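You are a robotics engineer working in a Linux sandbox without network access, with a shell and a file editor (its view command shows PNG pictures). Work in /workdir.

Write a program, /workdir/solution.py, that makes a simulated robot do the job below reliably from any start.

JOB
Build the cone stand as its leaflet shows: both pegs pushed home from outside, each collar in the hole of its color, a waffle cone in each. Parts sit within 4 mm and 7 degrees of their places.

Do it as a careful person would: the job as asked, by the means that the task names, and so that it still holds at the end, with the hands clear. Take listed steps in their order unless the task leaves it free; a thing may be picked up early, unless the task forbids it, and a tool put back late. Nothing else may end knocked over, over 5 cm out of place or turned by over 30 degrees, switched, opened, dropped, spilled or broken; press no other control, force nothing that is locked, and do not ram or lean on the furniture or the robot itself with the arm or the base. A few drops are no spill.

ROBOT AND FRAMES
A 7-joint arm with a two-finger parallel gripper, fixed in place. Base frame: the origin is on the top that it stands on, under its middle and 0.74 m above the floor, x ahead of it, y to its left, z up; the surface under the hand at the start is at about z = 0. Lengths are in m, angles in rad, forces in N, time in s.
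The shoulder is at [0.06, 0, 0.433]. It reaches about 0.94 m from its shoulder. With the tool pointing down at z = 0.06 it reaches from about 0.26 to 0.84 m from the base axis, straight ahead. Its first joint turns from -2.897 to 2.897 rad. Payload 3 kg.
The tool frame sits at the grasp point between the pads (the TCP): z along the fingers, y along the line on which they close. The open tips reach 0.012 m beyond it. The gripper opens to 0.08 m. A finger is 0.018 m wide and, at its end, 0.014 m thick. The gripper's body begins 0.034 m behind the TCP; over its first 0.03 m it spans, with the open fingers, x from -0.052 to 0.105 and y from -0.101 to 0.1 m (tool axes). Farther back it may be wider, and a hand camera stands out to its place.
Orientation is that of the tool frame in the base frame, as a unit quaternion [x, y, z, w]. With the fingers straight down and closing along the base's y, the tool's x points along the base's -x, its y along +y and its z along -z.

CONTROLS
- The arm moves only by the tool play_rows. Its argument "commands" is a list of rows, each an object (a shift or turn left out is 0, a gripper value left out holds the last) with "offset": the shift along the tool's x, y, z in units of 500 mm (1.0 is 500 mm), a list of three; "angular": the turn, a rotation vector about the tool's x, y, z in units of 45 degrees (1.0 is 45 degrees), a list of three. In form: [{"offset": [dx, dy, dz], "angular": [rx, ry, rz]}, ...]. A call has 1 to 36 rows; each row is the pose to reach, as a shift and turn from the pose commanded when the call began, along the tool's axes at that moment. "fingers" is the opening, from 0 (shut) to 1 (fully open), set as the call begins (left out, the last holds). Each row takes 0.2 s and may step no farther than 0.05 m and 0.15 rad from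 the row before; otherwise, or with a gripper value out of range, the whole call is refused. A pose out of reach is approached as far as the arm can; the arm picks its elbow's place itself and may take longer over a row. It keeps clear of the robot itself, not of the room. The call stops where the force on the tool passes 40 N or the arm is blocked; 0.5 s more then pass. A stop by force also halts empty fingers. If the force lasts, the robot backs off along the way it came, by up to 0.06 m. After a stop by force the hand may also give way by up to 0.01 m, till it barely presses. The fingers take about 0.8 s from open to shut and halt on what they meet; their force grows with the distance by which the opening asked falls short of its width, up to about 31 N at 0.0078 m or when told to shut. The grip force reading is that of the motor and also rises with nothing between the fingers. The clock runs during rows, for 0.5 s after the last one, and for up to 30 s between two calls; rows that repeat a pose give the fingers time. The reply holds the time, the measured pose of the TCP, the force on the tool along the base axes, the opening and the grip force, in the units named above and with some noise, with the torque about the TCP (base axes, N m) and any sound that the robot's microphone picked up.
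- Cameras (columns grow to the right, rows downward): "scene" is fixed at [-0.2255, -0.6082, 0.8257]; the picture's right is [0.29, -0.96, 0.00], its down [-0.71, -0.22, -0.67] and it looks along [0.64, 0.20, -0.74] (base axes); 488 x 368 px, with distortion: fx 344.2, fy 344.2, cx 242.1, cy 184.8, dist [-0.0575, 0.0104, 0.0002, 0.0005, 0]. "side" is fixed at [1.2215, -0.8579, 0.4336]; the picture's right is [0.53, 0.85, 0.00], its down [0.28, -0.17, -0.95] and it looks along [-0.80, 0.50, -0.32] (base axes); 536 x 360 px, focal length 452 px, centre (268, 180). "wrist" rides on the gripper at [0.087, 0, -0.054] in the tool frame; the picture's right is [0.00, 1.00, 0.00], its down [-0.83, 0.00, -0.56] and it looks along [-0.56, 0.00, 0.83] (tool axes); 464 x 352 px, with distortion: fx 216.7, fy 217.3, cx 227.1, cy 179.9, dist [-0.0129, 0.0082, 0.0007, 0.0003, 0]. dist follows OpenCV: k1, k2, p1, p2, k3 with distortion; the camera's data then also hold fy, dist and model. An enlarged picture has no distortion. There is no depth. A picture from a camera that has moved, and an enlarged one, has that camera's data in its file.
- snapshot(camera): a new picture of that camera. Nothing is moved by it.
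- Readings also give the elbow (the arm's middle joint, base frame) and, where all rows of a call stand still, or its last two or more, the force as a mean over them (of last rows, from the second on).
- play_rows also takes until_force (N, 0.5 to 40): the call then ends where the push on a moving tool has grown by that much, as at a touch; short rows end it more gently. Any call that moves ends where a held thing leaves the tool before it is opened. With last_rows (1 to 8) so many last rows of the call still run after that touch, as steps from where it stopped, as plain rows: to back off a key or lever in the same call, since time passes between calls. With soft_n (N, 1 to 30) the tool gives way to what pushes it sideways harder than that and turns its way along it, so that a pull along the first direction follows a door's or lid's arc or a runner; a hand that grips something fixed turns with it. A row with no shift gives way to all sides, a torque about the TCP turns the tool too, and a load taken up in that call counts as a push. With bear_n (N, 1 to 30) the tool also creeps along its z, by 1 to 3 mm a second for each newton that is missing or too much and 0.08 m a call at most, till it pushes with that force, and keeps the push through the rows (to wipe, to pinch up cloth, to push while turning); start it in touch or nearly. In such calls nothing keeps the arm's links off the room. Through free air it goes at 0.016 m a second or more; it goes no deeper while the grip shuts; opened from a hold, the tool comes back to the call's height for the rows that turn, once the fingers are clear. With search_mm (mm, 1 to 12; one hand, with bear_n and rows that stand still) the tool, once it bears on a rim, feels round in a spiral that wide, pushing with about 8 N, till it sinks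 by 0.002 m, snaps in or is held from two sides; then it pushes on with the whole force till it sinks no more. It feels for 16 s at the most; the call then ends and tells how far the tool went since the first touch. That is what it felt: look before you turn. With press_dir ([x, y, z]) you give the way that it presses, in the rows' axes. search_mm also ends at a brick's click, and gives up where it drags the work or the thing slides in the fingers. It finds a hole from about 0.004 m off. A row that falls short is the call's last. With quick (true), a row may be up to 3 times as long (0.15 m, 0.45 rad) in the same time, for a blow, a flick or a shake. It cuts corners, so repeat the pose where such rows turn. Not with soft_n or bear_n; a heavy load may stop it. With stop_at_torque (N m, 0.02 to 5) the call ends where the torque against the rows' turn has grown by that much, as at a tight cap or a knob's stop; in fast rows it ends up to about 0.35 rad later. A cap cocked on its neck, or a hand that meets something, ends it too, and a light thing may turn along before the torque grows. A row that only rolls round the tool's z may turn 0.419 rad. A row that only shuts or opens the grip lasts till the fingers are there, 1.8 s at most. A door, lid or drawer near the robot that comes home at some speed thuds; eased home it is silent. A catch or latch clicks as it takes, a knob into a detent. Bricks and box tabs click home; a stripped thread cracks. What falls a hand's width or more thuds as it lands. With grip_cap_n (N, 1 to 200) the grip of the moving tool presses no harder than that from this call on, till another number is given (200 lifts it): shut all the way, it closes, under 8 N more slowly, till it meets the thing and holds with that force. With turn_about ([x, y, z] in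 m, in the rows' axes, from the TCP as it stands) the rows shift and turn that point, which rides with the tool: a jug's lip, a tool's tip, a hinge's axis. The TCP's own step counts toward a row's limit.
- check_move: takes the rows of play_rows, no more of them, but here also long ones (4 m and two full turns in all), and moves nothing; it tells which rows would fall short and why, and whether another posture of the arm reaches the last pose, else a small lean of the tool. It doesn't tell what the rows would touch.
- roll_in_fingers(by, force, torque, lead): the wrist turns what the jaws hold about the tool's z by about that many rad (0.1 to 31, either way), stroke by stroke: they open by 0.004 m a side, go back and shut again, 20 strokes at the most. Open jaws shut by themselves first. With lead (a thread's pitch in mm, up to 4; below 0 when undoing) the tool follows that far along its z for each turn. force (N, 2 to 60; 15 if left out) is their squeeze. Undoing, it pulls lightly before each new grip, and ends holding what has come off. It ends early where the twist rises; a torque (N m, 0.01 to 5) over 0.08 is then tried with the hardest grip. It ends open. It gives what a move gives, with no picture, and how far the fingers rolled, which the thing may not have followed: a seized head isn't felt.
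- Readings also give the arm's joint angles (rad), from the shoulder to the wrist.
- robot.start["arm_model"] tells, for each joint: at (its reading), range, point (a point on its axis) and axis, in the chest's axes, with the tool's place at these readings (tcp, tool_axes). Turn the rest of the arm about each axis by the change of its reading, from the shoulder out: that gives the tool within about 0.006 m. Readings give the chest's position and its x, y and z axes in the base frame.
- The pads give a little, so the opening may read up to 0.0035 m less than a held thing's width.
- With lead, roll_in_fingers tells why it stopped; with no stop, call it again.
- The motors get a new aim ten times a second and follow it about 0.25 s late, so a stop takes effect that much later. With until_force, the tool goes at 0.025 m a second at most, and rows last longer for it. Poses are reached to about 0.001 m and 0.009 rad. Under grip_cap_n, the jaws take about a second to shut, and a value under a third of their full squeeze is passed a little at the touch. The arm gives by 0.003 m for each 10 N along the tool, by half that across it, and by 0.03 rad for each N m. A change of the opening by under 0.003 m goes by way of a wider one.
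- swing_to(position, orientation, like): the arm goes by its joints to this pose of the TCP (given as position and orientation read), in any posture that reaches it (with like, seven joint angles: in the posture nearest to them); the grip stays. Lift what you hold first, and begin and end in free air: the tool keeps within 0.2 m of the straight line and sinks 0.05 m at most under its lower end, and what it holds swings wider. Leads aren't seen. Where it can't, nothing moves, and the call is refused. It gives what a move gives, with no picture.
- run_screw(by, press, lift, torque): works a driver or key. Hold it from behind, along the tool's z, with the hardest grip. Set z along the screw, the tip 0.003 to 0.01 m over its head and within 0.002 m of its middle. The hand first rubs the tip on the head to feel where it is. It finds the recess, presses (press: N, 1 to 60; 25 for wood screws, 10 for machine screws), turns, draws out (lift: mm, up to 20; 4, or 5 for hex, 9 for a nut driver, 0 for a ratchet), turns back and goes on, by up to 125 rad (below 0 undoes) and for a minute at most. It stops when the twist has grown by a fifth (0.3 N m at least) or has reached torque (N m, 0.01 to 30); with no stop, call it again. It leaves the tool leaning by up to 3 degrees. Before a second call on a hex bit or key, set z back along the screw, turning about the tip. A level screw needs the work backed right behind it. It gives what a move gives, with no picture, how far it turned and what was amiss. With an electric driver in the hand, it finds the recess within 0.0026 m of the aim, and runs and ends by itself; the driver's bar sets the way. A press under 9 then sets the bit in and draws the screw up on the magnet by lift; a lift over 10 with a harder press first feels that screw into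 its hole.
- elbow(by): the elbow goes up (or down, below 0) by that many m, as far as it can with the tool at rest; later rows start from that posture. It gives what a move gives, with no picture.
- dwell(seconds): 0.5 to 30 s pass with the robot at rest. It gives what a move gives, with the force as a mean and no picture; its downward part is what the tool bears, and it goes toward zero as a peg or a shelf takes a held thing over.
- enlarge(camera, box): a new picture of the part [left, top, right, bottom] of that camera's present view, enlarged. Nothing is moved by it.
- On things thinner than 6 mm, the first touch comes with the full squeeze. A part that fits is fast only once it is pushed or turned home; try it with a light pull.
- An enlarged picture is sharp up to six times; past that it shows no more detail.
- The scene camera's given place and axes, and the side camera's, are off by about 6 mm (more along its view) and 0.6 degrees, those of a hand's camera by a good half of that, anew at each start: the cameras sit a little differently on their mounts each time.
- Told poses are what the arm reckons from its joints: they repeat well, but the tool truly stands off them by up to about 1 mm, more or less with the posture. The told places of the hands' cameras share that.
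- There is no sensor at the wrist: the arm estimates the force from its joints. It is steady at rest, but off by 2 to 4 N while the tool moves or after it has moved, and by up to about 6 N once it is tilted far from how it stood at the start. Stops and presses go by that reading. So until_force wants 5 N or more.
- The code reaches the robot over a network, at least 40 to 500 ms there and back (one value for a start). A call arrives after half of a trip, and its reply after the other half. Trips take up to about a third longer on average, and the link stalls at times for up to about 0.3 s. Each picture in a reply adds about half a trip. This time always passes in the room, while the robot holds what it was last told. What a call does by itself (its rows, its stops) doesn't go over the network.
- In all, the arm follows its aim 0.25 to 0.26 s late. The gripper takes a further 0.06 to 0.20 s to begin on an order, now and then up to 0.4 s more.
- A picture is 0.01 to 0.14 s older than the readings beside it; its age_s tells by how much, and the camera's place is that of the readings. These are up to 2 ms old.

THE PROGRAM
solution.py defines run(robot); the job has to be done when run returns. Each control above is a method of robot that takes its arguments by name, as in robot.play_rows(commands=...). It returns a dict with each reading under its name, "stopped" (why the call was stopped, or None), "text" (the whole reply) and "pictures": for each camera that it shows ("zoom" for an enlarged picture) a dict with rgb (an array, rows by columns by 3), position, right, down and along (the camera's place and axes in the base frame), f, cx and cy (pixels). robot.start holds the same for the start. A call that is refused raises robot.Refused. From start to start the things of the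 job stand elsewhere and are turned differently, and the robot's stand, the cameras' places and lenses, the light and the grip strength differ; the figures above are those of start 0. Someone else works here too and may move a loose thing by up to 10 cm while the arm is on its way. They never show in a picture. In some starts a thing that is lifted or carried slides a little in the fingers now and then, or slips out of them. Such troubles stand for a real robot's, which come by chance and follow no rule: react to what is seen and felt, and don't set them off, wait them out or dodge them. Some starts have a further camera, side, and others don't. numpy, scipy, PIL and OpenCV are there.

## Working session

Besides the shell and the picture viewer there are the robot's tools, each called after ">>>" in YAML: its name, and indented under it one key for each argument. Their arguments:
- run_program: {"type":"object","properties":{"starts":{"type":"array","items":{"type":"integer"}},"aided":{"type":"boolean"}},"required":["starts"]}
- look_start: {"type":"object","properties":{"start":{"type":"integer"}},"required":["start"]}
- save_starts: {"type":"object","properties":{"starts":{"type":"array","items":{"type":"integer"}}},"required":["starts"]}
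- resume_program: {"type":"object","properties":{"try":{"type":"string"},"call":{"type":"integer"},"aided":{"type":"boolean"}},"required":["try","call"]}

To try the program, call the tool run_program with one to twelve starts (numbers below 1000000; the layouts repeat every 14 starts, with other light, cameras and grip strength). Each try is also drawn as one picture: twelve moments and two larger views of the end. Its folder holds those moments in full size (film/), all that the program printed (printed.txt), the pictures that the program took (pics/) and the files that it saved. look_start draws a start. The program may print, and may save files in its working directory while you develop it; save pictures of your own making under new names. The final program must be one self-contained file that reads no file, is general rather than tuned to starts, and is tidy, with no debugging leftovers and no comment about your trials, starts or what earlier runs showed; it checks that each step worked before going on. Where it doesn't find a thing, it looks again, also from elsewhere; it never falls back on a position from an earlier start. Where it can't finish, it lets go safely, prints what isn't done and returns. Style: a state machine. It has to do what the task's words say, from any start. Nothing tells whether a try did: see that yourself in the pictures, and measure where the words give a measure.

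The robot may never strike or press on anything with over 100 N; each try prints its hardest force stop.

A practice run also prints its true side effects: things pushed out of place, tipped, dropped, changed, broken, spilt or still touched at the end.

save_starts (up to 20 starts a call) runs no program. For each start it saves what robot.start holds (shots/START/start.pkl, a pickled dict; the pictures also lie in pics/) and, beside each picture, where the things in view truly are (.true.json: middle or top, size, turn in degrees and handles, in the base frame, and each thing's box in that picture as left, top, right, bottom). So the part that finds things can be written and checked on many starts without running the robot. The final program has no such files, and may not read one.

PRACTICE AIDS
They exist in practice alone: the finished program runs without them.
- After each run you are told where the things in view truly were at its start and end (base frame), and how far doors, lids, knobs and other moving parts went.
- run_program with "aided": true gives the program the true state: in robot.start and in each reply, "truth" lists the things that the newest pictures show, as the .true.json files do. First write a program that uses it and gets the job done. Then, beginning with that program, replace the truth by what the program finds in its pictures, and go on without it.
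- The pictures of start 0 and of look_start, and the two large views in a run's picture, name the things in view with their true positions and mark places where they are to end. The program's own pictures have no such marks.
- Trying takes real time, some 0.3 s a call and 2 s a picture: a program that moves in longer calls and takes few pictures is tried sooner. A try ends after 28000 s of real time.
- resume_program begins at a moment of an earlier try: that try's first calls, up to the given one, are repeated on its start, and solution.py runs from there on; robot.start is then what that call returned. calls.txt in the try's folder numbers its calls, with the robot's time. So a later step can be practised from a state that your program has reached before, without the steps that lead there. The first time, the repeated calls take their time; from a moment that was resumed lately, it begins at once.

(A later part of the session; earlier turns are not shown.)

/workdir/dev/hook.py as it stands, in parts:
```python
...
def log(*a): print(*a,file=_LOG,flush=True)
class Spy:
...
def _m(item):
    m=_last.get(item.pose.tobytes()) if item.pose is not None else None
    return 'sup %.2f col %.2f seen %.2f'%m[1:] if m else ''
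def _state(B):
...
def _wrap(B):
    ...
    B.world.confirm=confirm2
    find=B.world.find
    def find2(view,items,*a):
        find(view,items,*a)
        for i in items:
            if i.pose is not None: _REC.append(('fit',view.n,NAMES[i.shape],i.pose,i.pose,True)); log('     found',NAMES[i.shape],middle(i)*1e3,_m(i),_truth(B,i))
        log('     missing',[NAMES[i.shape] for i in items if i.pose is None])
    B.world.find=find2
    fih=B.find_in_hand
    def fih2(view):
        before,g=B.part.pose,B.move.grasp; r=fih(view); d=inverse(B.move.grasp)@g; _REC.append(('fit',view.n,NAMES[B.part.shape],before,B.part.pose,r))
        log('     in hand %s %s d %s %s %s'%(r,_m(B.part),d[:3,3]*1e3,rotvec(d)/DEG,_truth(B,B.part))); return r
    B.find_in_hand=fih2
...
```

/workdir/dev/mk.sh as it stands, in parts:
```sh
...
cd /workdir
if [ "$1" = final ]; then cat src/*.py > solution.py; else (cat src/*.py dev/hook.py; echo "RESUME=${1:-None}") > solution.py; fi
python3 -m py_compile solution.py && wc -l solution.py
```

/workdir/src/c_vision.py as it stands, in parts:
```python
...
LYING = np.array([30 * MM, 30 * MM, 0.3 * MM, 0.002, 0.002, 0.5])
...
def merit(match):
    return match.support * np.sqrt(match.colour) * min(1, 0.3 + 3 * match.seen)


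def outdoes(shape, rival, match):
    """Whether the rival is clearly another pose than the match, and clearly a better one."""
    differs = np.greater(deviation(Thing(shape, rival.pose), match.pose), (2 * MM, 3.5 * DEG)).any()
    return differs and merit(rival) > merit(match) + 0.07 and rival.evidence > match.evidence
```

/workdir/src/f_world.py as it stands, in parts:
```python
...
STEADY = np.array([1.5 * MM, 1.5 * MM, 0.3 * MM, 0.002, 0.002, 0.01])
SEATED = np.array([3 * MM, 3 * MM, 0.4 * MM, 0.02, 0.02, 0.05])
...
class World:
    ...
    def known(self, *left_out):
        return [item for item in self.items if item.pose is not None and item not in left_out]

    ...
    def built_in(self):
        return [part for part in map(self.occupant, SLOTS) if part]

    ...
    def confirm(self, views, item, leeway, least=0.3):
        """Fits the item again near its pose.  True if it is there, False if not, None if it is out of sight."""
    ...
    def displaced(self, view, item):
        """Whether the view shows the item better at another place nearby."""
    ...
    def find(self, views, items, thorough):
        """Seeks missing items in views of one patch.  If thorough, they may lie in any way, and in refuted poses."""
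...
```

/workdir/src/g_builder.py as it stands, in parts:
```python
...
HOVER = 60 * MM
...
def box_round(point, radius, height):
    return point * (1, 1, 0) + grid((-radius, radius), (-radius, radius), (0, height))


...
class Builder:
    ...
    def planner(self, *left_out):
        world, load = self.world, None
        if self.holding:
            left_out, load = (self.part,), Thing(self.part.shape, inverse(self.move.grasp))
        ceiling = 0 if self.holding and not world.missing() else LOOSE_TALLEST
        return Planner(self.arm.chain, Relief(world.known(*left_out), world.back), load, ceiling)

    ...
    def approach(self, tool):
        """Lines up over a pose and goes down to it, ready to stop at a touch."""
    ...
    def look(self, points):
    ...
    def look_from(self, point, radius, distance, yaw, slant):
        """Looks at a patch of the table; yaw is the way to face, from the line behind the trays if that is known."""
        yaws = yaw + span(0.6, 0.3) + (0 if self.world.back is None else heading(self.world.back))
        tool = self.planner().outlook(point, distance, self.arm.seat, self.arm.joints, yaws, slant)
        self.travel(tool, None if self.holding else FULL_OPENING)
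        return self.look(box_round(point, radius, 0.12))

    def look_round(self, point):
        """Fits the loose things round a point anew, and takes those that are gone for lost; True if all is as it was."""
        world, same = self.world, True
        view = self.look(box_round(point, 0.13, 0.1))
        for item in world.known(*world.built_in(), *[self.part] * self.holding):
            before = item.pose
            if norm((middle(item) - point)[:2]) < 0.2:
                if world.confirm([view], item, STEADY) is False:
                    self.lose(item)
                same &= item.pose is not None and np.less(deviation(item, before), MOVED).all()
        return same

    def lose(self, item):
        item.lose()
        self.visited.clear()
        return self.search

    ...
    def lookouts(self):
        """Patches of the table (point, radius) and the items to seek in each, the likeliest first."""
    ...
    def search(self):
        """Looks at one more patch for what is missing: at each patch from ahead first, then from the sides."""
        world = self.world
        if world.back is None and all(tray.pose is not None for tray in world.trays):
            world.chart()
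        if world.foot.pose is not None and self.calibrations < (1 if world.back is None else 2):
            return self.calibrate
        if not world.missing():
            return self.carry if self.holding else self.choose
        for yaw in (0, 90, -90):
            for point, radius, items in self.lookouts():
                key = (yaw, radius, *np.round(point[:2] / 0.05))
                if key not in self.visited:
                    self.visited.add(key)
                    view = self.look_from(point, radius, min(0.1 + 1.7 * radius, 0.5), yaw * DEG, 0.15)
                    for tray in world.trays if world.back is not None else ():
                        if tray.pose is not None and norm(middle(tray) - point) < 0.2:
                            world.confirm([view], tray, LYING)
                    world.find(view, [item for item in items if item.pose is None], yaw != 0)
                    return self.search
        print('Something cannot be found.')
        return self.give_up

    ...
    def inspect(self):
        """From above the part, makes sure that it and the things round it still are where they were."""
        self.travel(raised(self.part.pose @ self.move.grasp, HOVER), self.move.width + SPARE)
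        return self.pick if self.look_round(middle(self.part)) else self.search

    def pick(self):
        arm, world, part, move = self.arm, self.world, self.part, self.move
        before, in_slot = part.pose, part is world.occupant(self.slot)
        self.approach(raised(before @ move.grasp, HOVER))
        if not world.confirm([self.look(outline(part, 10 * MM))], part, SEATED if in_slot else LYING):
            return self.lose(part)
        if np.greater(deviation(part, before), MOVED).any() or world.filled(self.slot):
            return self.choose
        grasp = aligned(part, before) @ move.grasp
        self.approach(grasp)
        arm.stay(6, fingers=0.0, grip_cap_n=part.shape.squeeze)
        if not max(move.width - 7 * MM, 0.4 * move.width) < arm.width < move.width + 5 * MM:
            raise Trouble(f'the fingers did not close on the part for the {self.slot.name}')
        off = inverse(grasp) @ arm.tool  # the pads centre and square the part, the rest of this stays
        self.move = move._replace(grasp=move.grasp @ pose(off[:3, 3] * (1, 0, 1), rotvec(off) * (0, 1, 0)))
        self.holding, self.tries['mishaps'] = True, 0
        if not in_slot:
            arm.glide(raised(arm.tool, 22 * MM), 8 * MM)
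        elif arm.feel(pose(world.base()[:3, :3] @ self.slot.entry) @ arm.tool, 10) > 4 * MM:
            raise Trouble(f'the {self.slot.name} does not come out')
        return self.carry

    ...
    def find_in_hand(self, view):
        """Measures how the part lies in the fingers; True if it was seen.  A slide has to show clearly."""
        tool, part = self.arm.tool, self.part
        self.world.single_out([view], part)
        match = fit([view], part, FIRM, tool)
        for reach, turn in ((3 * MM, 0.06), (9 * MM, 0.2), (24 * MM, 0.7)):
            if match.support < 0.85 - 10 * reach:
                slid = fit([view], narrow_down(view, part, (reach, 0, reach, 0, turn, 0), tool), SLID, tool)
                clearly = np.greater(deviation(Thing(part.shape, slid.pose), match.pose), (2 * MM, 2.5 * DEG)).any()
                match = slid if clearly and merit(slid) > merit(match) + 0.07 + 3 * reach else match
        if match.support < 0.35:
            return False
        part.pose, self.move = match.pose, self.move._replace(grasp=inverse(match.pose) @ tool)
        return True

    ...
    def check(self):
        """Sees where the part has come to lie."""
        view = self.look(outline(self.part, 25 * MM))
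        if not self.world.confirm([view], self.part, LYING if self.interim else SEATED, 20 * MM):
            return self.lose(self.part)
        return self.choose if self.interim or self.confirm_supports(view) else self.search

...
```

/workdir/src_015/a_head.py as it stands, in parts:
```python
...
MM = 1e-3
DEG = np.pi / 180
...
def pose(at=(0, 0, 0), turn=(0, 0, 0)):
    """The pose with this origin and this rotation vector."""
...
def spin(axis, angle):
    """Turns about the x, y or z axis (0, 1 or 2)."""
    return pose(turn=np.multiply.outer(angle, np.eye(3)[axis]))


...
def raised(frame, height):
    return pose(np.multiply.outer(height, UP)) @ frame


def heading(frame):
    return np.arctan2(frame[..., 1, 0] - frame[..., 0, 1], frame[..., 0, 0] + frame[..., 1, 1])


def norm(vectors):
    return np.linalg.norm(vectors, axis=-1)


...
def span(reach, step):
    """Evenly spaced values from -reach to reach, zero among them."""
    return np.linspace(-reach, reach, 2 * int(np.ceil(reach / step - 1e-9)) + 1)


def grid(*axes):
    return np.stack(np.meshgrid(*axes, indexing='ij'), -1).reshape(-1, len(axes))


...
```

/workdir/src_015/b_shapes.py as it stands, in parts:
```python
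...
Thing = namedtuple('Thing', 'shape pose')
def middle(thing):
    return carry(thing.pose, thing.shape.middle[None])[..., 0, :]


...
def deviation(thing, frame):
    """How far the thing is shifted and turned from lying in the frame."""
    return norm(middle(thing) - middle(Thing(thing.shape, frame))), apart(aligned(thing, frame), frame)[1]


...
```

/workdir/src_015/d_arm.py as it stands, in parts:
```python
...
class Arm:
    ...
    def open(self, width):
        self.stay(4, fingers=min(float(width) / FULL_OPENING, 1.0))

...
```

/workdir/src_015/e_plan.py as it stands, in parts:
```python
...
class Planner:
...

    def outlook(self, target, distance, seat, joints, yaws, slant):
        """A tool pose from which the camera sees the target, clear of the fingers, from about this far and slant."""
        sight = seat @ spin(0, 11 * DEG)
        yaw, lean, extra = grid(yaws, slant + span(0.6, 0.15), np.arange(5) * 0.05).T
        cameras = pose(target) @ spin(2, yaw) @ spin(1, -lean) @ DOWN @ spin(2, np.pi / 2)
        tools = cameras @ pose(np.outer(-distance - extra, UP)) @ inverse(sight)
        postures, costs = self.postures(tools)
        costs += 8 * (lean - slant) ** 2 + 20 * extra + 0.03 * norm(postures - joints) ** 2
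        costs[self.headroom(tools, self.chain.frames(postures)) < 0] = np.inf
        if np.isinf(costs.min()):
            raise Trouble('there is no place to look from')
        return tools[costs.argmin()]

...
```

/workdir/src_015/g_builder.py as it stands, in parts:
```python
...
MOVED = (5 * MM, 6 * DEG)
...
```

```bash
cd /workdir; python3 - <<'EOF'
p='src/g_builder.py'; s=open(p).read()
def rep(a,b,c=1):
    global s
    assert s.count(a)>=1,a
    s=s.replace(a,b)
rep('''        yaws = yaw + span(0.6, 0.3) + (0 if self.world.back is None else heading(self.world.back))
        tool = self.planner().outlook(point, distance, self.arm.seat, self.arm.joints, yaws, slant)
''','''        yaw += 0 if self.world.back is None else heading(self.world.back)
        tool = self.planner().outlook(point, distance, self.arm.seat, self.arm.joints, yaw, slant)
''')
old=s[s.index("    def look_round("):s.index("    def lose(self")]
rep(old,'''    def look_round(self):
        """Fits the part and the loose things round it anew, and takes those that are gone for lost.

        True if all is as it was.
        """
        world, part, same = self.world, self.part, True
        view = self.look(box_round(middle(part), 0.13, 0.1))
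        for item in world.known(*world.built_in()):
            before = item.pose
            if norm((middle(item) - middle(Thing(part.shape, part.last if part.pose is None else part.pose)))[:2]) < 0.2:
                there = world.confirm([view], item, STEADY, 0.28 if item is part else 0.18)
                if there is False or item is part and world.displaced(view, part):
                    self.lose(item)
                same &= item.pose is not None and np.less(deviation(item, before), MOVED).all()
        return same

''')
rep('''        world, part, same = self.world, self.part, True
        view = self.look(box_round(middle(part), 0.13, 0.1))''','''        world, part, point, same = self.world, self.part, middle(self.part), True
        view = self.look(box_round(point, 0.13, 0.1))''')
rep("middle(Thing(part.shape, part.last if part.pose is None else part.pose))","point")
old=s[s.index("        for yaw in (0, 90, -90):"):s.index("        print('Something cannot")]
rep(old,'''        for attempt, yaws in enumerate(((0, 80), (130, 40), (-70, 170))):
            for point, radius, items in self.lookouts():
                key = (attempt, radius, *np.round(point[:2] / 0.05))
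                if key not in self.visited:
                    self.visited.add(key)
                    views = [self.look_from(point, radius, min(0.1 + 1.7 * radius, 0.5), yaw * DEG, 0.3)
                             for yaw in yaws[:1 + bool(self.calibrations)]]
                    for tray in world.trays if world.back is not None else ():
                        if tray.pose is not None and norm(middle(tray) - point) < 0.2:
                            world.confirm(views, tray, LYING)
                    world.find(views, [item for item in items if item.pose is None], attempt > 0)
                    return self.search
''')
rep('"""Looks at one more patch for what is missing: at each patch from ahead first, then from the sides."""','"""Looks at one more patch, from two sides, for what is missing; from other sides once all have been seen."""')
rep("self.look_round(middle(self.part))","self.look_round()")
rep('''        self.approach(raised(before @ move.grasp, HOVER))
        if not world.confirm(''','''        self.approach(raised(before @ move.grasp, HOVER))
        if not self.look_round():
            return self.search
        if not world.confirm(''')
rep("LYING if self.interim else SEATED, 20 * MM):","LYING if self.interim else SEATED):")
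rep('''                clearly = np.greater(deviation(Thing(part.shape, slid.pose), match.pose), (2 * MM, 2.5 * DEG)).any()
                match = slid if clearly and merit(slid) > merit(match) + 0.07 + 3 * reach else match''','''                match = slid if outdoes(part.shape, slid, match, 0.07 + 3 * reach) else match''')
open(p,'w').write(s)
p='src/c_vision.py'; s=open(p).read()
rep("def outdoes(shape, rival, match):","def outdoes(shape, rival, match, margin=0.07):")
rep("merit(match) + 0.07 and","merit(match) + margin and")
rep("(2 * MM, 3.5 * DEG)","(2 * MM, 3 * DEG)")
open(p,'w').write(s)
p='src/e_plan.py'; s=open(p).read()
rep("joints, yaws, slant):","joints, yaw, slant):")
rep('''        yaw, lean, extra = grid(yaws, slant + span(0.6, 0.15), np.arange(5) * 0.05).T
        cameras = pose(target) @ spin(2, yaw) @''','''        veer, lean, extra = grid(span(0.9, 0.3), slant + span(0.6, 0.15), np.arange(5) * 0.05).T
        cameras = pose(target) @ spin(2, yaw + veer) @''')
rep("costs += 8 * (lean - slant) ** 2 +","costs += 2 * veer ** 2 + 8 * (lean - slant) ** 2 +")
rep("from about this far and slant.","from about this far, way and slant.")
open(p,'w').write(s)
p='dev/hook.py'; s=open(p).read()
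rep("    def find2(view,items,*a):\n        find(view,items,*a)","    def find2(views,items,*a):\n        find(views,items,*a); view=views[-1]")
rep("'sup %.2f col %.2f seen %.2f'%m[1:]","'sup %.2f col %.2f seen %.2f'%m[1:4]")
rep("    fih=B.find_in_hand","    disp=B.world.displaced\n    def disp2(*a):\n        r=disp(*a)\n        if r: log('     DISPLACED')\n        return r\n    B.world.displaced=disp2\n    fih=B.find_in_hand")
open(p,'w').write(s)
EOF
dev/mk.sh
```

```text
1811 solution.py
```

>>> run_program:
  starts: [0,1,3,7]
  aided: true

```text
start 0: the program ran to its end; ended at 1754 s after 498 calls; force stops 0; side effects: none; picture: runs/016_start0/film.png
truly, at the start (base frame, m): slate foot middle [0.467, -0.29, 0.012], turned 0.0 degrees; drip dish middle [0.097, -0.322, 0.021], turned 0.0 degrees; upright middle [0.057, -0.232, 0.076], turned 0.0 degrees; locking peg middle [0.059, -0.482, 0.019], turned 0.0 degrees; drip dish middle [0.097, -0.407, 0.021], turned 0.0 degrees; upright middle [0.112, -0.232, 0.076], turned 0.0 degrees; locking peg middle [0.125, -0.482, 0.019], turned 180.0 degrees; cone rack middle [0.222, -0.343, 0.022], turned 90.0 degrees; cone collar middle [0.704, -0.467, 0.019], turned 0.0 degrees; waffle cone middle [0.798, -0.467, 0.07], turned 0.0 degrees; cone collar middle [0.704, -0.383, 0.019], turned 0.0 degrees; waffle cone middle [0.798, -0.383, 0.07], turned 0.0 degrees; cone collar middle [0.704, -0.299, 0.019], turned 0.0 degrees; waffle cone middle [0.798, -0.299, 0.07], turned 0.0 degrees; cone collar middle [0.704, -0.215, 0.019], turned 0.0 degrees; waffle cone middle [0.798, -0.215, 0.07], turned 0.0 degrees
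truly, at the end (base frame, m): slate foot middle [0.467, -0.29, 0.012], turned 0.0 degrees; drip dish middle [0.406, -0.29, 0.027], turned -180.0 degrees; upright middle [0.607, -0.29, 0.071], turned 0.0 degrees; locking peg middle [0.61, -0.289, 0.123], turned -180.0 degrees; drip dish middle [0.53, -0.291, 0.027], turned 180.0 degrees; upright middle [0.328, -0.29, 0.071], turned 0.0 degrees; locking peg middle [0.325, -0.29, 0.123], turned 0.0 degrees; cone rack middle [0.468, -0.29, 0.11], turned 0.0 degrees; cone collar middle [0.436, -0.289, 0.115], turned -1.0 degrees; waffle cone middle [0.798, -0.467, 0.07], turned 0.0 degrees; cone collar middle [0.56, -0.29, 0.115], turned -2.0 degrees; waffle cone middle [0.798, -0.383, 0.07], turned 0.0 degrees; cone collar middle [0.374, -0.29, 0.115], turned -18.0 degrees; waffle cone middle [0.492, -0.445, 0.014], turned -146.0 degrees; cone collar middle [0.498, -0.289, 0.115], turned 117.0 degrees; waffle cone middle [0.798, -0.215, 0.07], turned 0.0 degrees
Not done: cone in the purple collar, cone in the pink collar, cone in the black collar, cone in the blue collar
cpu 671 calls 498 pics 212

start 1: the program ran to its end; ended at 1079 s after 341 calls; force stops 0; side effects: none; picture: runs/016_start1/film.png
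truly, at the start (base frame, m): slate foot middle [0.412, -0.293, 0.012], turned -5.0 degrees; drip dish middle [0.044, -0.325, 0.021], turned 3.0 degrees; upright middle [-0.001, -0.237, 0.076], turned 3.0 degrees; locking peg middle [0.015, -0.487, 0.019], turned 3.0 degrees; drip dish middle [0.049, -0.41, 0.021], turned 3.0 degrees; upright middle [0.054, -0.234, 0.076], turned 3.0 degrees; locking peg middle [0.081, -0.483, 0.019], turned -177.0 degrees; cone rack middle [0.17, -0.338, 0.022], turned 93.0 degrees; cone collar middle [0.654, -0.467, 0.019], turned 0.0 degrees; waffle cone middle [0.748, -0.467, 0.07], turned 0.0 degrees; cone collar middle [0.654, -0.383, 0.019], turned 0.0 degrees; waffle cone middle [0.748, -0.383, 0.07], turned 0.0 degrees; cone collar middle [0.654, -0.299, 0.019], turned 0.0 degrees; waffle cone middle [0.748, -0.299, 0.07], turned 0.0 degrees; cone collar middle [0.654, -0.215, 0.019], turned 0.0 degrees; waffle cone middle [0.748, -0.215, 0.07], turned 0.0 degrees
truly, at the end (base frame, m): slate foot middle [0.412, -0.293, 0.012], turned -5.0 degrees; drip dish middle [0.351, -0.289, 0.027], turned 175.0 degrees; upright middle [0.552, -0.304, 0.071], turned -5.0 degrees; locking peg middle [0.271, -0.282, 0.123], turned -5.0 degrees; drip dish middle [0.473, -0.299, 0.027], turned 175.0 degrees; upright middle [0.273, -0.281, 0.071], turned -5.0 degrees; locking peg middle [0.41, -0.305, 0.132], turned -117.0 degrees; cone rack middle [0.413, -0.293, 0.11], turned -5.0 degrees; cone collar middle [0.654, -0.467, 0.019], turned 0.0 degrees; waffle cone middle [0.748, -0.467, 0.07], turned 0.0 degrees; cone collar middle [0.654, -0.383, 0.019], turned 0.0 degrees; waffle cone middle [0.748, -0.383, 0.07], turned 0.0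 degrees; cone collar middle [0.654, -0.299, 0.019], turned 0.0 degrees; waffle cone middle [0.748, -0.299, 0.07], turned 0.0 degrees; cone collar middle [0.654, -0.215, 0.019], turned 0.0 degrees; waffle cone middle [0.748, -0.215, 0.07], turned 0.0 degrees
carry: the arm was stopped (stopped in row 21: the held thing left the tool; the commanded pose is now the measured one)
Not done: right peg, purple collar, pink collar, black collar, blue collar, cone in the purple collar, cone in the pink collar, cone in the black collar, cone in the blue collar
cpu 437 calls 341 pics 120

start 3: the program ran to its end; ended at 1237 s after 418 calls; force stops 0; side effects: none; picture: runs/016_start3/film.png
truly, at the start (base frame, m): slate foot middle [0.461, -0.31, 0.012], turned 6.0 degrees; drip dish middle [0.093, -0.315, 0.021], turned 2.0 degrees; upright middle [0.051, -0.226, 0.076], turned 2.0 degrees; locking peg middle [0.059, -0.476, 0.019], turned 2.0 degrees; drip dish middle [0.095, -0.4, 0.021], turned 2.0 degrees; upright middle [0.106, -0.225, 0.076], turned 2.0 degrees; locking peg middle [0.125, -0.474, 0.019], turned -178.0 degrees; cone rack middle [0.218, -0.332, 0.022], turned 92.0 degrees; cone collar middle [0.706, -0.462, 0.019], turned 0.0 degrees; waffle cone middle [0.8, -0.463, 0.07], turned 0.0 degrees; cone collar middle [0.706, -0.378, 0.019], turned 0.0 degrees; waffle cone middle [0.8, -0.379, 0.07], turned 0.0 degrees; cone collar middle [0.707, -0.294, 0.019], turned 0.0 degrees; waffle cone middle [0.801, -0.295, 0.07], turned 0.0 degrees; cone collar middle [0.708, -0.21, 0.019], turned 0.0 degrees; waffle cone middle [0.802, -0.211, 0.07], turned 0.0 degrees
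truly, at the end (base frame, m): slate foot middle [0.461, -0.31, 0.012], turned 6.0 degrees; drip dish middle [0.4, -0.315, 0.027], turned 6.0 degrees; upright middle [0.6, -0.296, 0.071], turned 6.0 degrees; locking peg middle [0.606, -0.296, 0.123], turned -176.0 degrees; drip dish middle [0.522, -0.303, 0.027], turned -173.0 degrees; upright middle [0.322, -0.325, 0.071], turned 6.0 degrees; locking peg middle [0.319, -0.325, 0.123], turned 6.0 degrees; cone rack middle [0.462, -0.311, 0.11], turned 6.0 degrees; cone collar middle [0.431, -0.315, 0.115], turned -2.0 degrees; waffle cone middle [0.556, -0.302, 0.102], turned 14.0 degrees; cone collar middle [0.555, -0.303, 0.115], turned 8.0 degrees; waffle cone middle [0.431, -0.315, 0.103], turned 136.0 degrees; cone collar middle [0.37, -0.321, 0.115], turned -149.0 degrees; waffle cone middle [0.37, -0.321, 0.101], turned 162.0 degrees; cone collar middle [0.493, -0.309, 0.115], turned 113.0 degrees; waffle cone middle [0.493, -0.309, 0.103], turned -149.0 degrees
There is no way to grip the right peg.
Not done: right peg
cpu 419 calls 418 pics 148

start 7: the program ran to its end; ended at 1432 s after 471 calls; force stops 0; side effects: none; picture: runs/016_start7/film.png
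truly, at the start (base frame, m): slate foot middle [0.465, -0.334, 0.012], turned 3.0 degrees; drip dish middle [0.1, -0.304, 0.021], turned -5.0 degrees; upright middle [0.068, -0.21, 0.076], turned -5.0 degrees; locking peg middle [0.048, -0.46, 0.019], turned -5.0 degrees; drip dish middle [0.093, -0.388, 0.021], turned -5.0 degrees; upright middle [0.122, -0.215, 0.076], turned -5.0 degrees; locking peg middle [0.114, -0.465, 0.019], turned 175.0 degrees; cone rack middle [0.223, -0.335, 0.022], turned 85.0 degrees; cone collar middle [0.704, -0.467, 0.019], turned 0.0 degrees; waffle cone middle [0.798, -0.467, 0.07], turned 0.0 degrees; cone collar middle [0.704, -0.383, 0.019], turned 0.0 degrees; waffle cone middle [0.798, -0.383, 0.07], turned 0.0 degrees; cone collar middle [0.704, -0.299, 0.019], turned 0.0 degrees; waffle cone middle [0.798, -0.299, 0.07], turned 0.0 degrees; cone collar middle [0.704, -0.215, 0.019], turned 0.0 degrees; waffle cone middle [0.798, -0.215, 0.07], turned 0.0 degrees
truly, at the end (base frame, m): slate foot middle [0.465, -0.333, 0.012], turned 4.0 degrees; drip dish middle [0.404, -0.336, 0.027], turned 4.0 degrees; upright middle [0.605, -0.325, 0.071], turned 4.0 degrees; locking peg middle [0.607, -0.325, 0.123], turned -177.0 degrees; drip dish middle [0.526, -0.329, 0.027], turned -176.0 degrees; upright middle [0.326, -0.342, 0.071], turned 4.0 degrees; locking peg middle [0.323, -0.342, 0.123], turned 4.0 degrees; cone rack middle [0.465, -0.334, 0.11], turned 4.0 degrees; cone collar middle [0.434, -0.336, 0.115], turned -5.0 degrees; waffle cone middle [0.557, -0.327, 0.103], turned -65.0 degrees; cone collar middle [0.558, -0.327, 0.115], turned 10.0 degrees; waffle cone middle [0.374, -0.34, 0.103], turned 114.0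 degrees; cone collar middle [0.374, -0.34, 0.115], turned 27.0 degrees; waffle cone middle [0.434, -0.336, 0.103], turned 177.0 degrees; cone collar middle [0.497, -0.332, 0.115], turned 132.0 degrees; waffle cone middle [0.497, -0.332, 0.103], turned -170.0 degrees
There is no way to grip the right peg.
Not done: right peg
cpu 499 calls 471 pics 171
```

```bash
cd /workdir; cat > dev/seq.sh <<'EOF'
#!/bin/bash
# state sequence, compact
grep "^==\|^!!\|DISPL" /workdir/runs/$1/dev.txt | awk '/^==/{s=$0; sub(/^== [a-z_]* #[0-9]* cpu[0-9]* /,"",s); if(s!=last){printf "\n[%s %s] ", s,$3; last=s}; printf "%s ", substr($2,1,4); next} {printf "<%s> ", substr($0,1,60)}'; echo
EOF
chmod +x dev/seq.sh; for s in 0 7; do dev/seq.sh 016_start$s | cut -c1-400; done
```

```text
sear sear cali sear sear sear cali sear sear sear choo 
[left dish #34] plan insp pick carr alig inse rele chec choo 
[right dish #52] plan insp pick carr alig inse rele chec choo 
[left upright #69] plan insp pick carr alig inse rele chec choo 
[right upright #87] plan insp pick carr alig inse rele chec choo 
[rack #105] plan insp pick carr alig inse rele chec choo 
[left peg #121] plan insp pick carr alig inse rele push chec choo 
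[right peg #143] plan insp pick carr alig inse rele push chec choo 
[purple collar #166] plan insp pick carr alig inse rele chec choo 
[pink collar #183] plan insp pick carr alig inse rele chec choo 
[black collar #199] plan insp pick carr alig inse rele chec choo 
[blue collar #216] plan insp pick carr alig inse rele chec choo 
[cone in the purple collar #233] plan 
[cone in the purple collar (interim) #233] insp pick carr alig inse rele chec choo plan 
[cone in the purple collar #249] insp pick sear sear choo plan insp pick sear sear sear sear sear sear choo plan insp pick sear sear sear sear sear sear choo plan insp pick sear sear sear sear sear sear choo plan insp pick sear sear sear sear sear sear choo plan insp pick sear sear sear sear sear sear choo plan insp pick sear sear sear sear sear sear choo plan insp pick sear sear sear sear sear se
sear sear cali sear sear sear cali sear sear sear choo 
[left dish #34] plan insp pick carr alig inse rele chec choo 
[right dish #50] plan insp pick carr alig inse rele chec choo 
[left upright #69] plan insp pick carr alig inse rele chec choo 
[right upright #86] plan insp pick carr alig inse rele chec choo 
[rack #102] plan insp pick carr alig inse rele chec choo 
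[left peg #119] plan insp pick carr alig inse rele push chec choo 
[right peg #144] plan insp pick carr alig inse rele push chec choo 
[purple collar #167] plan insp pick carr alig inse rele chec choo 
[pink collar #185] plan insp pick carr alig inse rele chec choo 
[black collar #203] plan insp pick carr alig inse rele chec choo 
[blue collar #220] plan insp pick carr alig inse rele chec choo 
[cone in the purple collar #237] plan 
[cone in the purple collar (interim) #237] insp pick carr alig inse rele chec choo plan 
[cone in the purple collar #254] insp pick carr alig inse rele chec choo 
[cone in the pink collar #272] plan 
[cone in the pink collar (interim) #272] insp sear choo plan insp pick carr alig inse rele chec choo plan 
[cone in the pink collar #290] insp pick carr alig inse rele chec choo 
[cone in the black collar #309] plan 
[cone in the black collar (interim) #309] insp pick carr alig inse rele chec choo plan 
[cone in the black collar #326] insp pick carr alig inse rele chec choo 
[cone in the blue collar #345] plan 
[cone in the blue collar (interim) #345] insp pick carr alig inse rele chec choo plan 
[cone in the blue collar #360] insp pick carr alig inse rele chec sear sear sear sear sear sear sear sear sear sear sear sear choo 
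[ #422] revi sear sear sear choo 
[right peg #434] plan 
[right peg (interim) #434] insp sear choo plan insp pick choo plan insp pick choo plan insp sear choo plan insp pick sear choo plan insp pick sear sear choo plan give fini 
```

View /workdir/runs/016_start7/film.png

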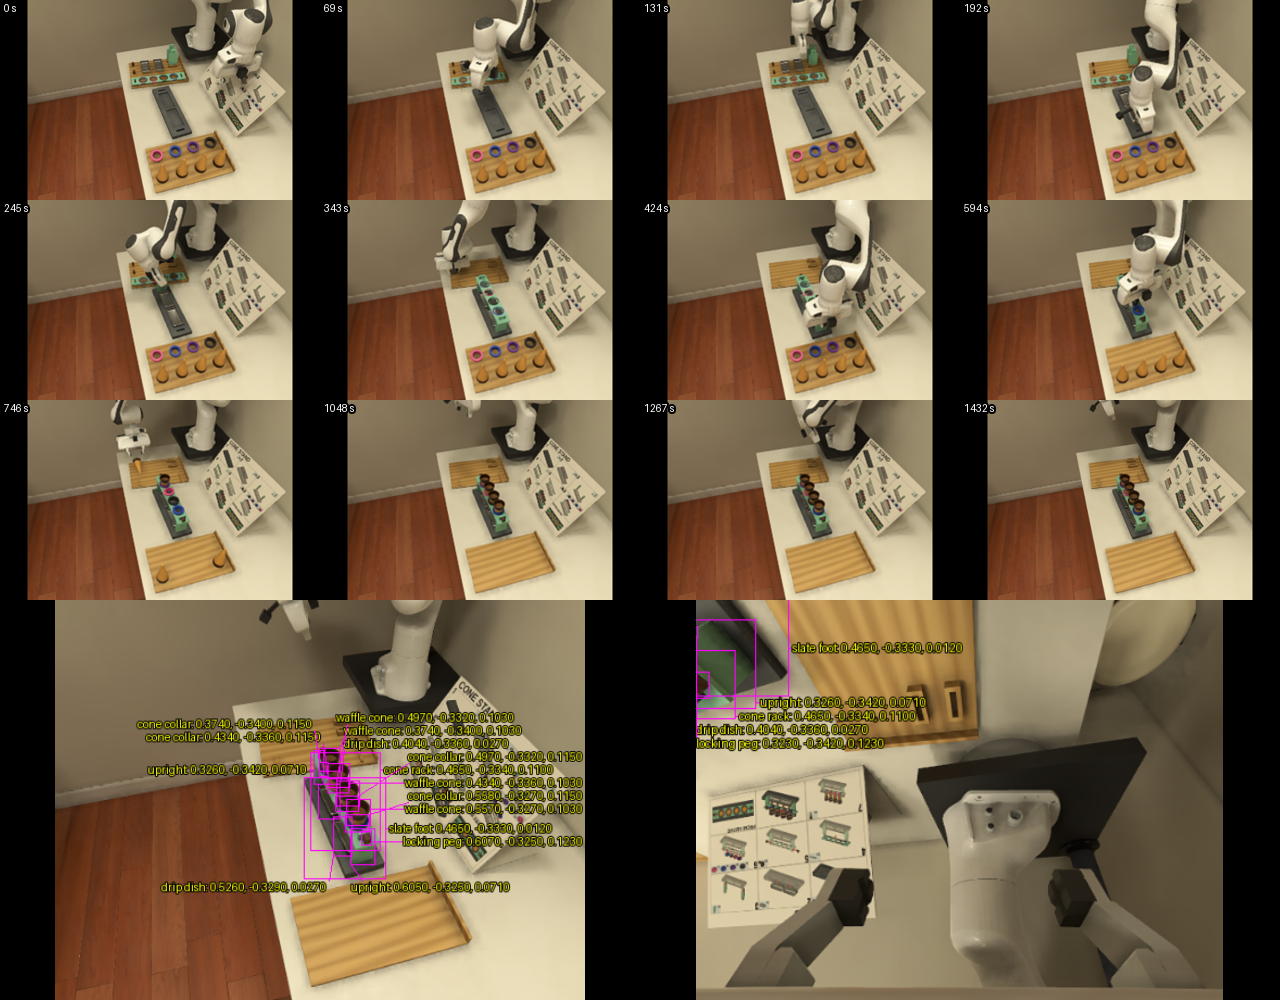

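```bash
cd /workdir; f=runs/016_start7/dev.txt; sed -n '/== insert #37/,$p' $f | grep -v "^   #\|tray\|^   pic" | cut -c1-140 | head -64; grep END $f
```

```text
== insert #374 cpu124 cone in the blue collar
== release #375 cpu124 cone in the blue collar
== check #377 cpu124 cone in the blue collar
     TRUTH waffle cone [ 557. -327.  103.] yaw -65.0 tilt 180
     cone False  d [0. 0. 0.] 0.0 ERR [-0.8  1.5  0.1] yaw 8.4 tilt 0.1/180
== search #378 cpu124 cone in the blue collar
     missing ['cone']
== search #382 cpu129 cone in the blue collar
     missing ['cone']
== search #386 cpu136 cone in the blue collar
     missing ['cone']
== search #390 cpu143 cone in the blue collar
     missing ['cone']
== search #394 cpu151 cone in the blue collar
     missing ['cone']
== search #398 cpu158 cone in the blue collar
     missing ['cone']
== search #402 cpu166 cone in the blue collar
     missing ['cone']
== search #406 cpu175 cone in the blue collar
     missing ['cone']
== search #410 cpu185 cone in the blue collar
     missing ['cone']
== search #414 cpu193 cone in the blue collar
     missing ['cone']
== search #418 cpu201 cone in the blue collar
     found cone [ 557.6 -323.2  102.9] sup 0.64 col 0.39 seen 0.82 ERR [-0.1  2.8  0.2] yaw 69.6 tilt 0.1/180
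     missing []
== search #422 cpu214 cone in the blue collar
== choose #422 cpu214 cone in the blue collar
== review #422 cpu214 
     foot True sup 0.62 col 0.88 seen 0.31 d [ 0.9  0.3 -0.1] 0.1 ERR [0.1 1.4 0.1] yaw -0.8 tilt 0.2/0
     dish True sup 0.78 col 0.70 seen 0.45 d [0.6 0.8 0.2] 1.3 ERR [-0.2  2.3  0.4] yaw -1.1 tilt 1.8/0
     dish True sup 0.77 col 0.74 seen 0.45 d [-0.4 -0.9  1.8] 2.0 ERR [-0.2  0.9  1.5] yaw -1.0 tilt 2.1/0
     upright True sup 0.68 col 0.86 seen 0.37 d [-1.2  0.2  0.1] 1.3 ERR [-0.1  1.6  1.5] yaw -0.4 tilt 0.4/0
     upright True sup 0.69 col 0.81 seen 0.37 d [ 0.2 -0.7  0.3] 0.5 ERR [-0.1  0.1  0.6] yaw -1.1 tilt 0.2/0
     rack True sup 0.75 col 0.68 seen 0.25 d [ 0.5 -0.7  0.1] 0.7 ERR [0.4 1.2 0.8] yaw -0.6 tilt 0.5/0
     peg True sup 0.57 col 0.36 seen 0.33 d [-2.2  1.   0.1] 0.8 ERR [0.2 1.9 0.5] yaw -0.9 tilt 0.5/0
     peg False  d [0. 0. 0.] 0.0 ERR [-0.3  0.7  0.2] yaw -0.1 tilt 0.3/0
== search #426 cpu218 
     missing ['peg']
== search #430 cpu249 
     found peg [  68.8 -211.1   36.1] sup 0.49 col 0.66 seen 0.78 ERR [-254.8  129.9  -86.6] yaw 89.8 tilt 0.0/0
     missing []
== search #434 cpu332 
== choose #434 cpu332 
== plan #434 cpu332 right peg
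   plan peg interim w16 [  68.1 -200.1   44.1] tilt 20 cam 94 [  95.2 -417.9   28.6] tilt 20 cam 60
== inspect #434 cpu338 right peg (interim)
     peg True sup 0.47 col 0.77 seen 0.40 d [-2.1 16.  -0. ] 0.4 ERR [-257.   145.9  -86.6] yaw 89.4 tilt 0.0/0
== search #436 cpu340 right peg (interim)
== choose #436 cpu340 right peg (interim)
== plan #436 cpu340 right peg (interim)
   plan peg interim w16 [  66.  -184.7   43.8] tilt 25 cam 93 [  94.9 -418.5   28.4] tilt 25 cam 60
== inspect #436 cpu349 right peg (interim)
     peg True sup 0.43 col 0.79 seen 0.42 d [0.2 0.  0. ] 0.0 ERR [-256.8  145.9  -86.6] yaw 89.4 tilt 0.0/0
== pick #438 cpu351 right peg (interim)
     peg True sup 0.50 col 0.74 seen 0.55 d [-0.  -4.2  0. ] 2.0 ERR [-256.8  141.7  -86.6] yaw 87.5 tilt 0.0/0
     peg True sup 0.40 col 0.61 seen 0.55 d [-0.1 -0.9  0. ] 0.2 ERR [-256.9  140.8  -86.6] yaw 87.7 tilt 0.0/0
== choose #441 cpu354 right peg (interim)
== plan #441 cpu354 right peg (interim)
   plan peg interim w16 [  66.4 -189.8   43.8] tilt 25 cam 92 [  94.9 -418.5   28.5] tilt 25 cam 60
== inspect #441 cpu361 right peg (interim)
     peg True sup 0.46 col 0.64 seen 0.42 d [ 0.1  0.9 -0. ] 0.1 ERR [-256.9  141.8  -86.6] yaw 87.8 tilt 0.0/0
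END left dish 1.6 mm 1.6 deg
END right dish 1.9 mm 2.0 deg
END left upright 1.5 mm 0.5 deg
END right upright 1.2 mm 0.4 deg
END rack 1.2 mm 0.3 deg
END left peg 0.3 mm 0.3 deg
END purple collar 4.1 mm 1.6 deg
END pink collar 3.2 mm 1.9 deg
END black collar 3.4 mm 2.2 deg
END blue collar 1.5 mm 0.2 deg
END cone in the purple collar 3.8 mm 0.1 deg
END cone in the pink collar 2.9 mm 0.5 deg
END cone in the black collar 3.4 mm 0.4 deg
END cone in the blue collar 2.5 mm 0.0 deg
```

```bash
cd /workdir; f=runs/016_start0/dev.txt; sed -n '/== inspect #249/,$p' $f | grep -v "tray" | cut -c1-150 | head -30; dev/seq.sh 016_start3 | cut -c1-300 | tail -n +7;  dev/seq.sh 016_start1 | cut -c1-300 | tail -n +7
```

```text
== inspect #249 cpu89 cone in the purple collar
   #250 t620 22 finge=0.79 [ 444.4 -444.8  179.8] F [ 0.2 -2.1 -0.5] w62.8 q357 0.5 0.8 0.2 -1.7  
   pic 89 #251 f216
     foot True sup 0.80 col 0.77 seen 0.22 d [ 0.4  0.2 -0.1] 0.1 ERR [ 1.5 -0.1  1. ] yaw 0.1 tilt 0.1/0
     cone True sup 0.78 col 0.29 seen 1.09 d [ 0.2 -0.3  0.1] 0.0 ERR [ 1.  -0.4  1. ] yaw -35.1 tilt 79.2/101
== pick #251 cpu90 cone in the purple collar
   #252 t626 20 until=10 [ 443.  -444.1   91.1] F [ 2.2 -2.4 -0.2] w62.8 q357 0.5 0.9 0.1 -1.9  
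   pic 90 #253 f216
     foot True sup 0.89 col 0.80 seen 0.17 d [ 0.3  0.7 -0.1] 0.1 ERR [1.8 0.6 0.9] yaw 0.0 tilt 0.1/0
     cone False sup 0.78 col 0.29 seen 1.09 d [0. 0. 0.] 0.0 ERR [ 1.  -0.4  1. ] yaw -35.1 tilt 79.2/101
== search #253 cpu90 cone in the purple collar
   #254 t631 15 finge=1.00 [ 457.4 -444.7  310.1] F [-0.6  0.5 -2.1] w79.6 q357 -0.0 -0.1 0.9 -0.8  
   pic 91 #255 f266
   #256 t635 16 finge=1.00 [ 487.5 -479.4  309.3] F [ 0.6 -0.7 -1.2] w79.6 q357 0.2 -0.2 0.8 -2.1  
   pic 92 #257 f272
     found cone [ 493.1 -444.5   14.8] sup 0.78 col 0.43 seen 0.88 ERR [ 0.2 -0.9  1.3] yaw -35.1 tilt 79.3/101
     missing []
== search #257 cpu97 cone in the purple collar
== choose #257 cpu97 cone in the purple collar
== plan #257 cpu97 cone in the purple collar
   plan cone  w49 [ 443.7 -443.6   30.8] tilt -29 cam 179 [ 382.2 -292.1  155. ] tilt 50 cam 150
== inspect #257 cpu97 cone in the purple collar
   #258 t648 19 finge=0.79 [ 443.1 -444.7  180.6] F [ 0.3 -2.1 -0.1] w63.6 q357 0.4 0.9 0.2 -1.8  
   pic 93 #259 f216
     foot True sup 0.82 col 0.86 seen 0.22 d [ 0.2 -0.3 -0.1] 0.1 ERR [1.9 0.3 0.8] yaw 0.1 tilt 0.1/0
     cone True sup 0.75 col 0.32 seen 1.09 d [0.6 0.6 0. ] 0.0 ERR [ 0.8 -0.2  1.3] yaw -35.1 tilt 79.3/101
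== pick #259 cpu98 cone in the purple collar
   #260 t654 20 until=10 [ 442.7 -444.2   91.1] F [ 0.1 -1.  -0.3] w63.6 q357 0.5 1.0 0.1 -2.0  
   pic 94 #261 f216
     foot True sup 0.85 col 0.72 seen 0.17 d [ 0.4  0.6 -0.1] 0.1 ERR [2.3 0.9 0.7] yaw -0.0 tilt 0.1/0
[left peg #131] plan insp pick carr alig inse rele push chec choo 
[right peg #154] plan insp pick carr alig inse rele push chec choo 
[purple collar #177] plan insp pick carr alig inse rele chec choo 
[pink collar #194] plan insp pick carr alig inse rele chec choo 
[black collar #211] plan insp pick carr alig inse rele chec choo 
[blue collar #228] plan insp pick carr alig inse rele chec choo 
[cone in the purple collar #245] plan 
[cone in the purple collar (interim) #245] insp sear sear choo plan insp pick carr alig inse rele chec choo plan 
[cone in the purple collar #268] insp pick carr alig inse rele chec choo 
[cone in the pink collar #287] plan 
[cone in the pink collar (interim) #287] insp pick carr alig inse rele chec choo plan 
[cone in the pink collar #306] insp pick carr alig inse rele chec choo 
[cone in the black collar #324] plan 
[cone in the black collar (interim) #324] insp pick carr alig inse rele chec choo plan 
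[cone in the black collar #340] insp pick carr alig inse rele chec choo 
[cone in the blue collar #358] plan 
[cone in the blue collar (interim) #358] insp pick carr alig inse rele chec sear sear choo plan 
[cone in the blue collar #379] insp pick carr alig inse rele chec choo 
[ #399] revi sear sear sear choo 
[right peg #411] plan 
[right peg (interim) #411] insp <     DISPLACED> sear sear choo plan give fini 
[left peg #119] plan insp pick carr <!! TROUBLE the arm was stopped (stopped in row 21: the held > reco sear sear choo plan insp pick carr alig inse rele push chec choo 
[right peg #156] plan 
[right peg (interim) #156] insp pick carr alig inse rele chec choo plan insp pick carr alig inse rele chec choo plan insp pick carr alig inse rele chec choo plan insp pick carr alig inse rele chec choo plan insp pick carr alig inse rele chec choo plan insp pick carr alig inse rele chec choo plan ins
```

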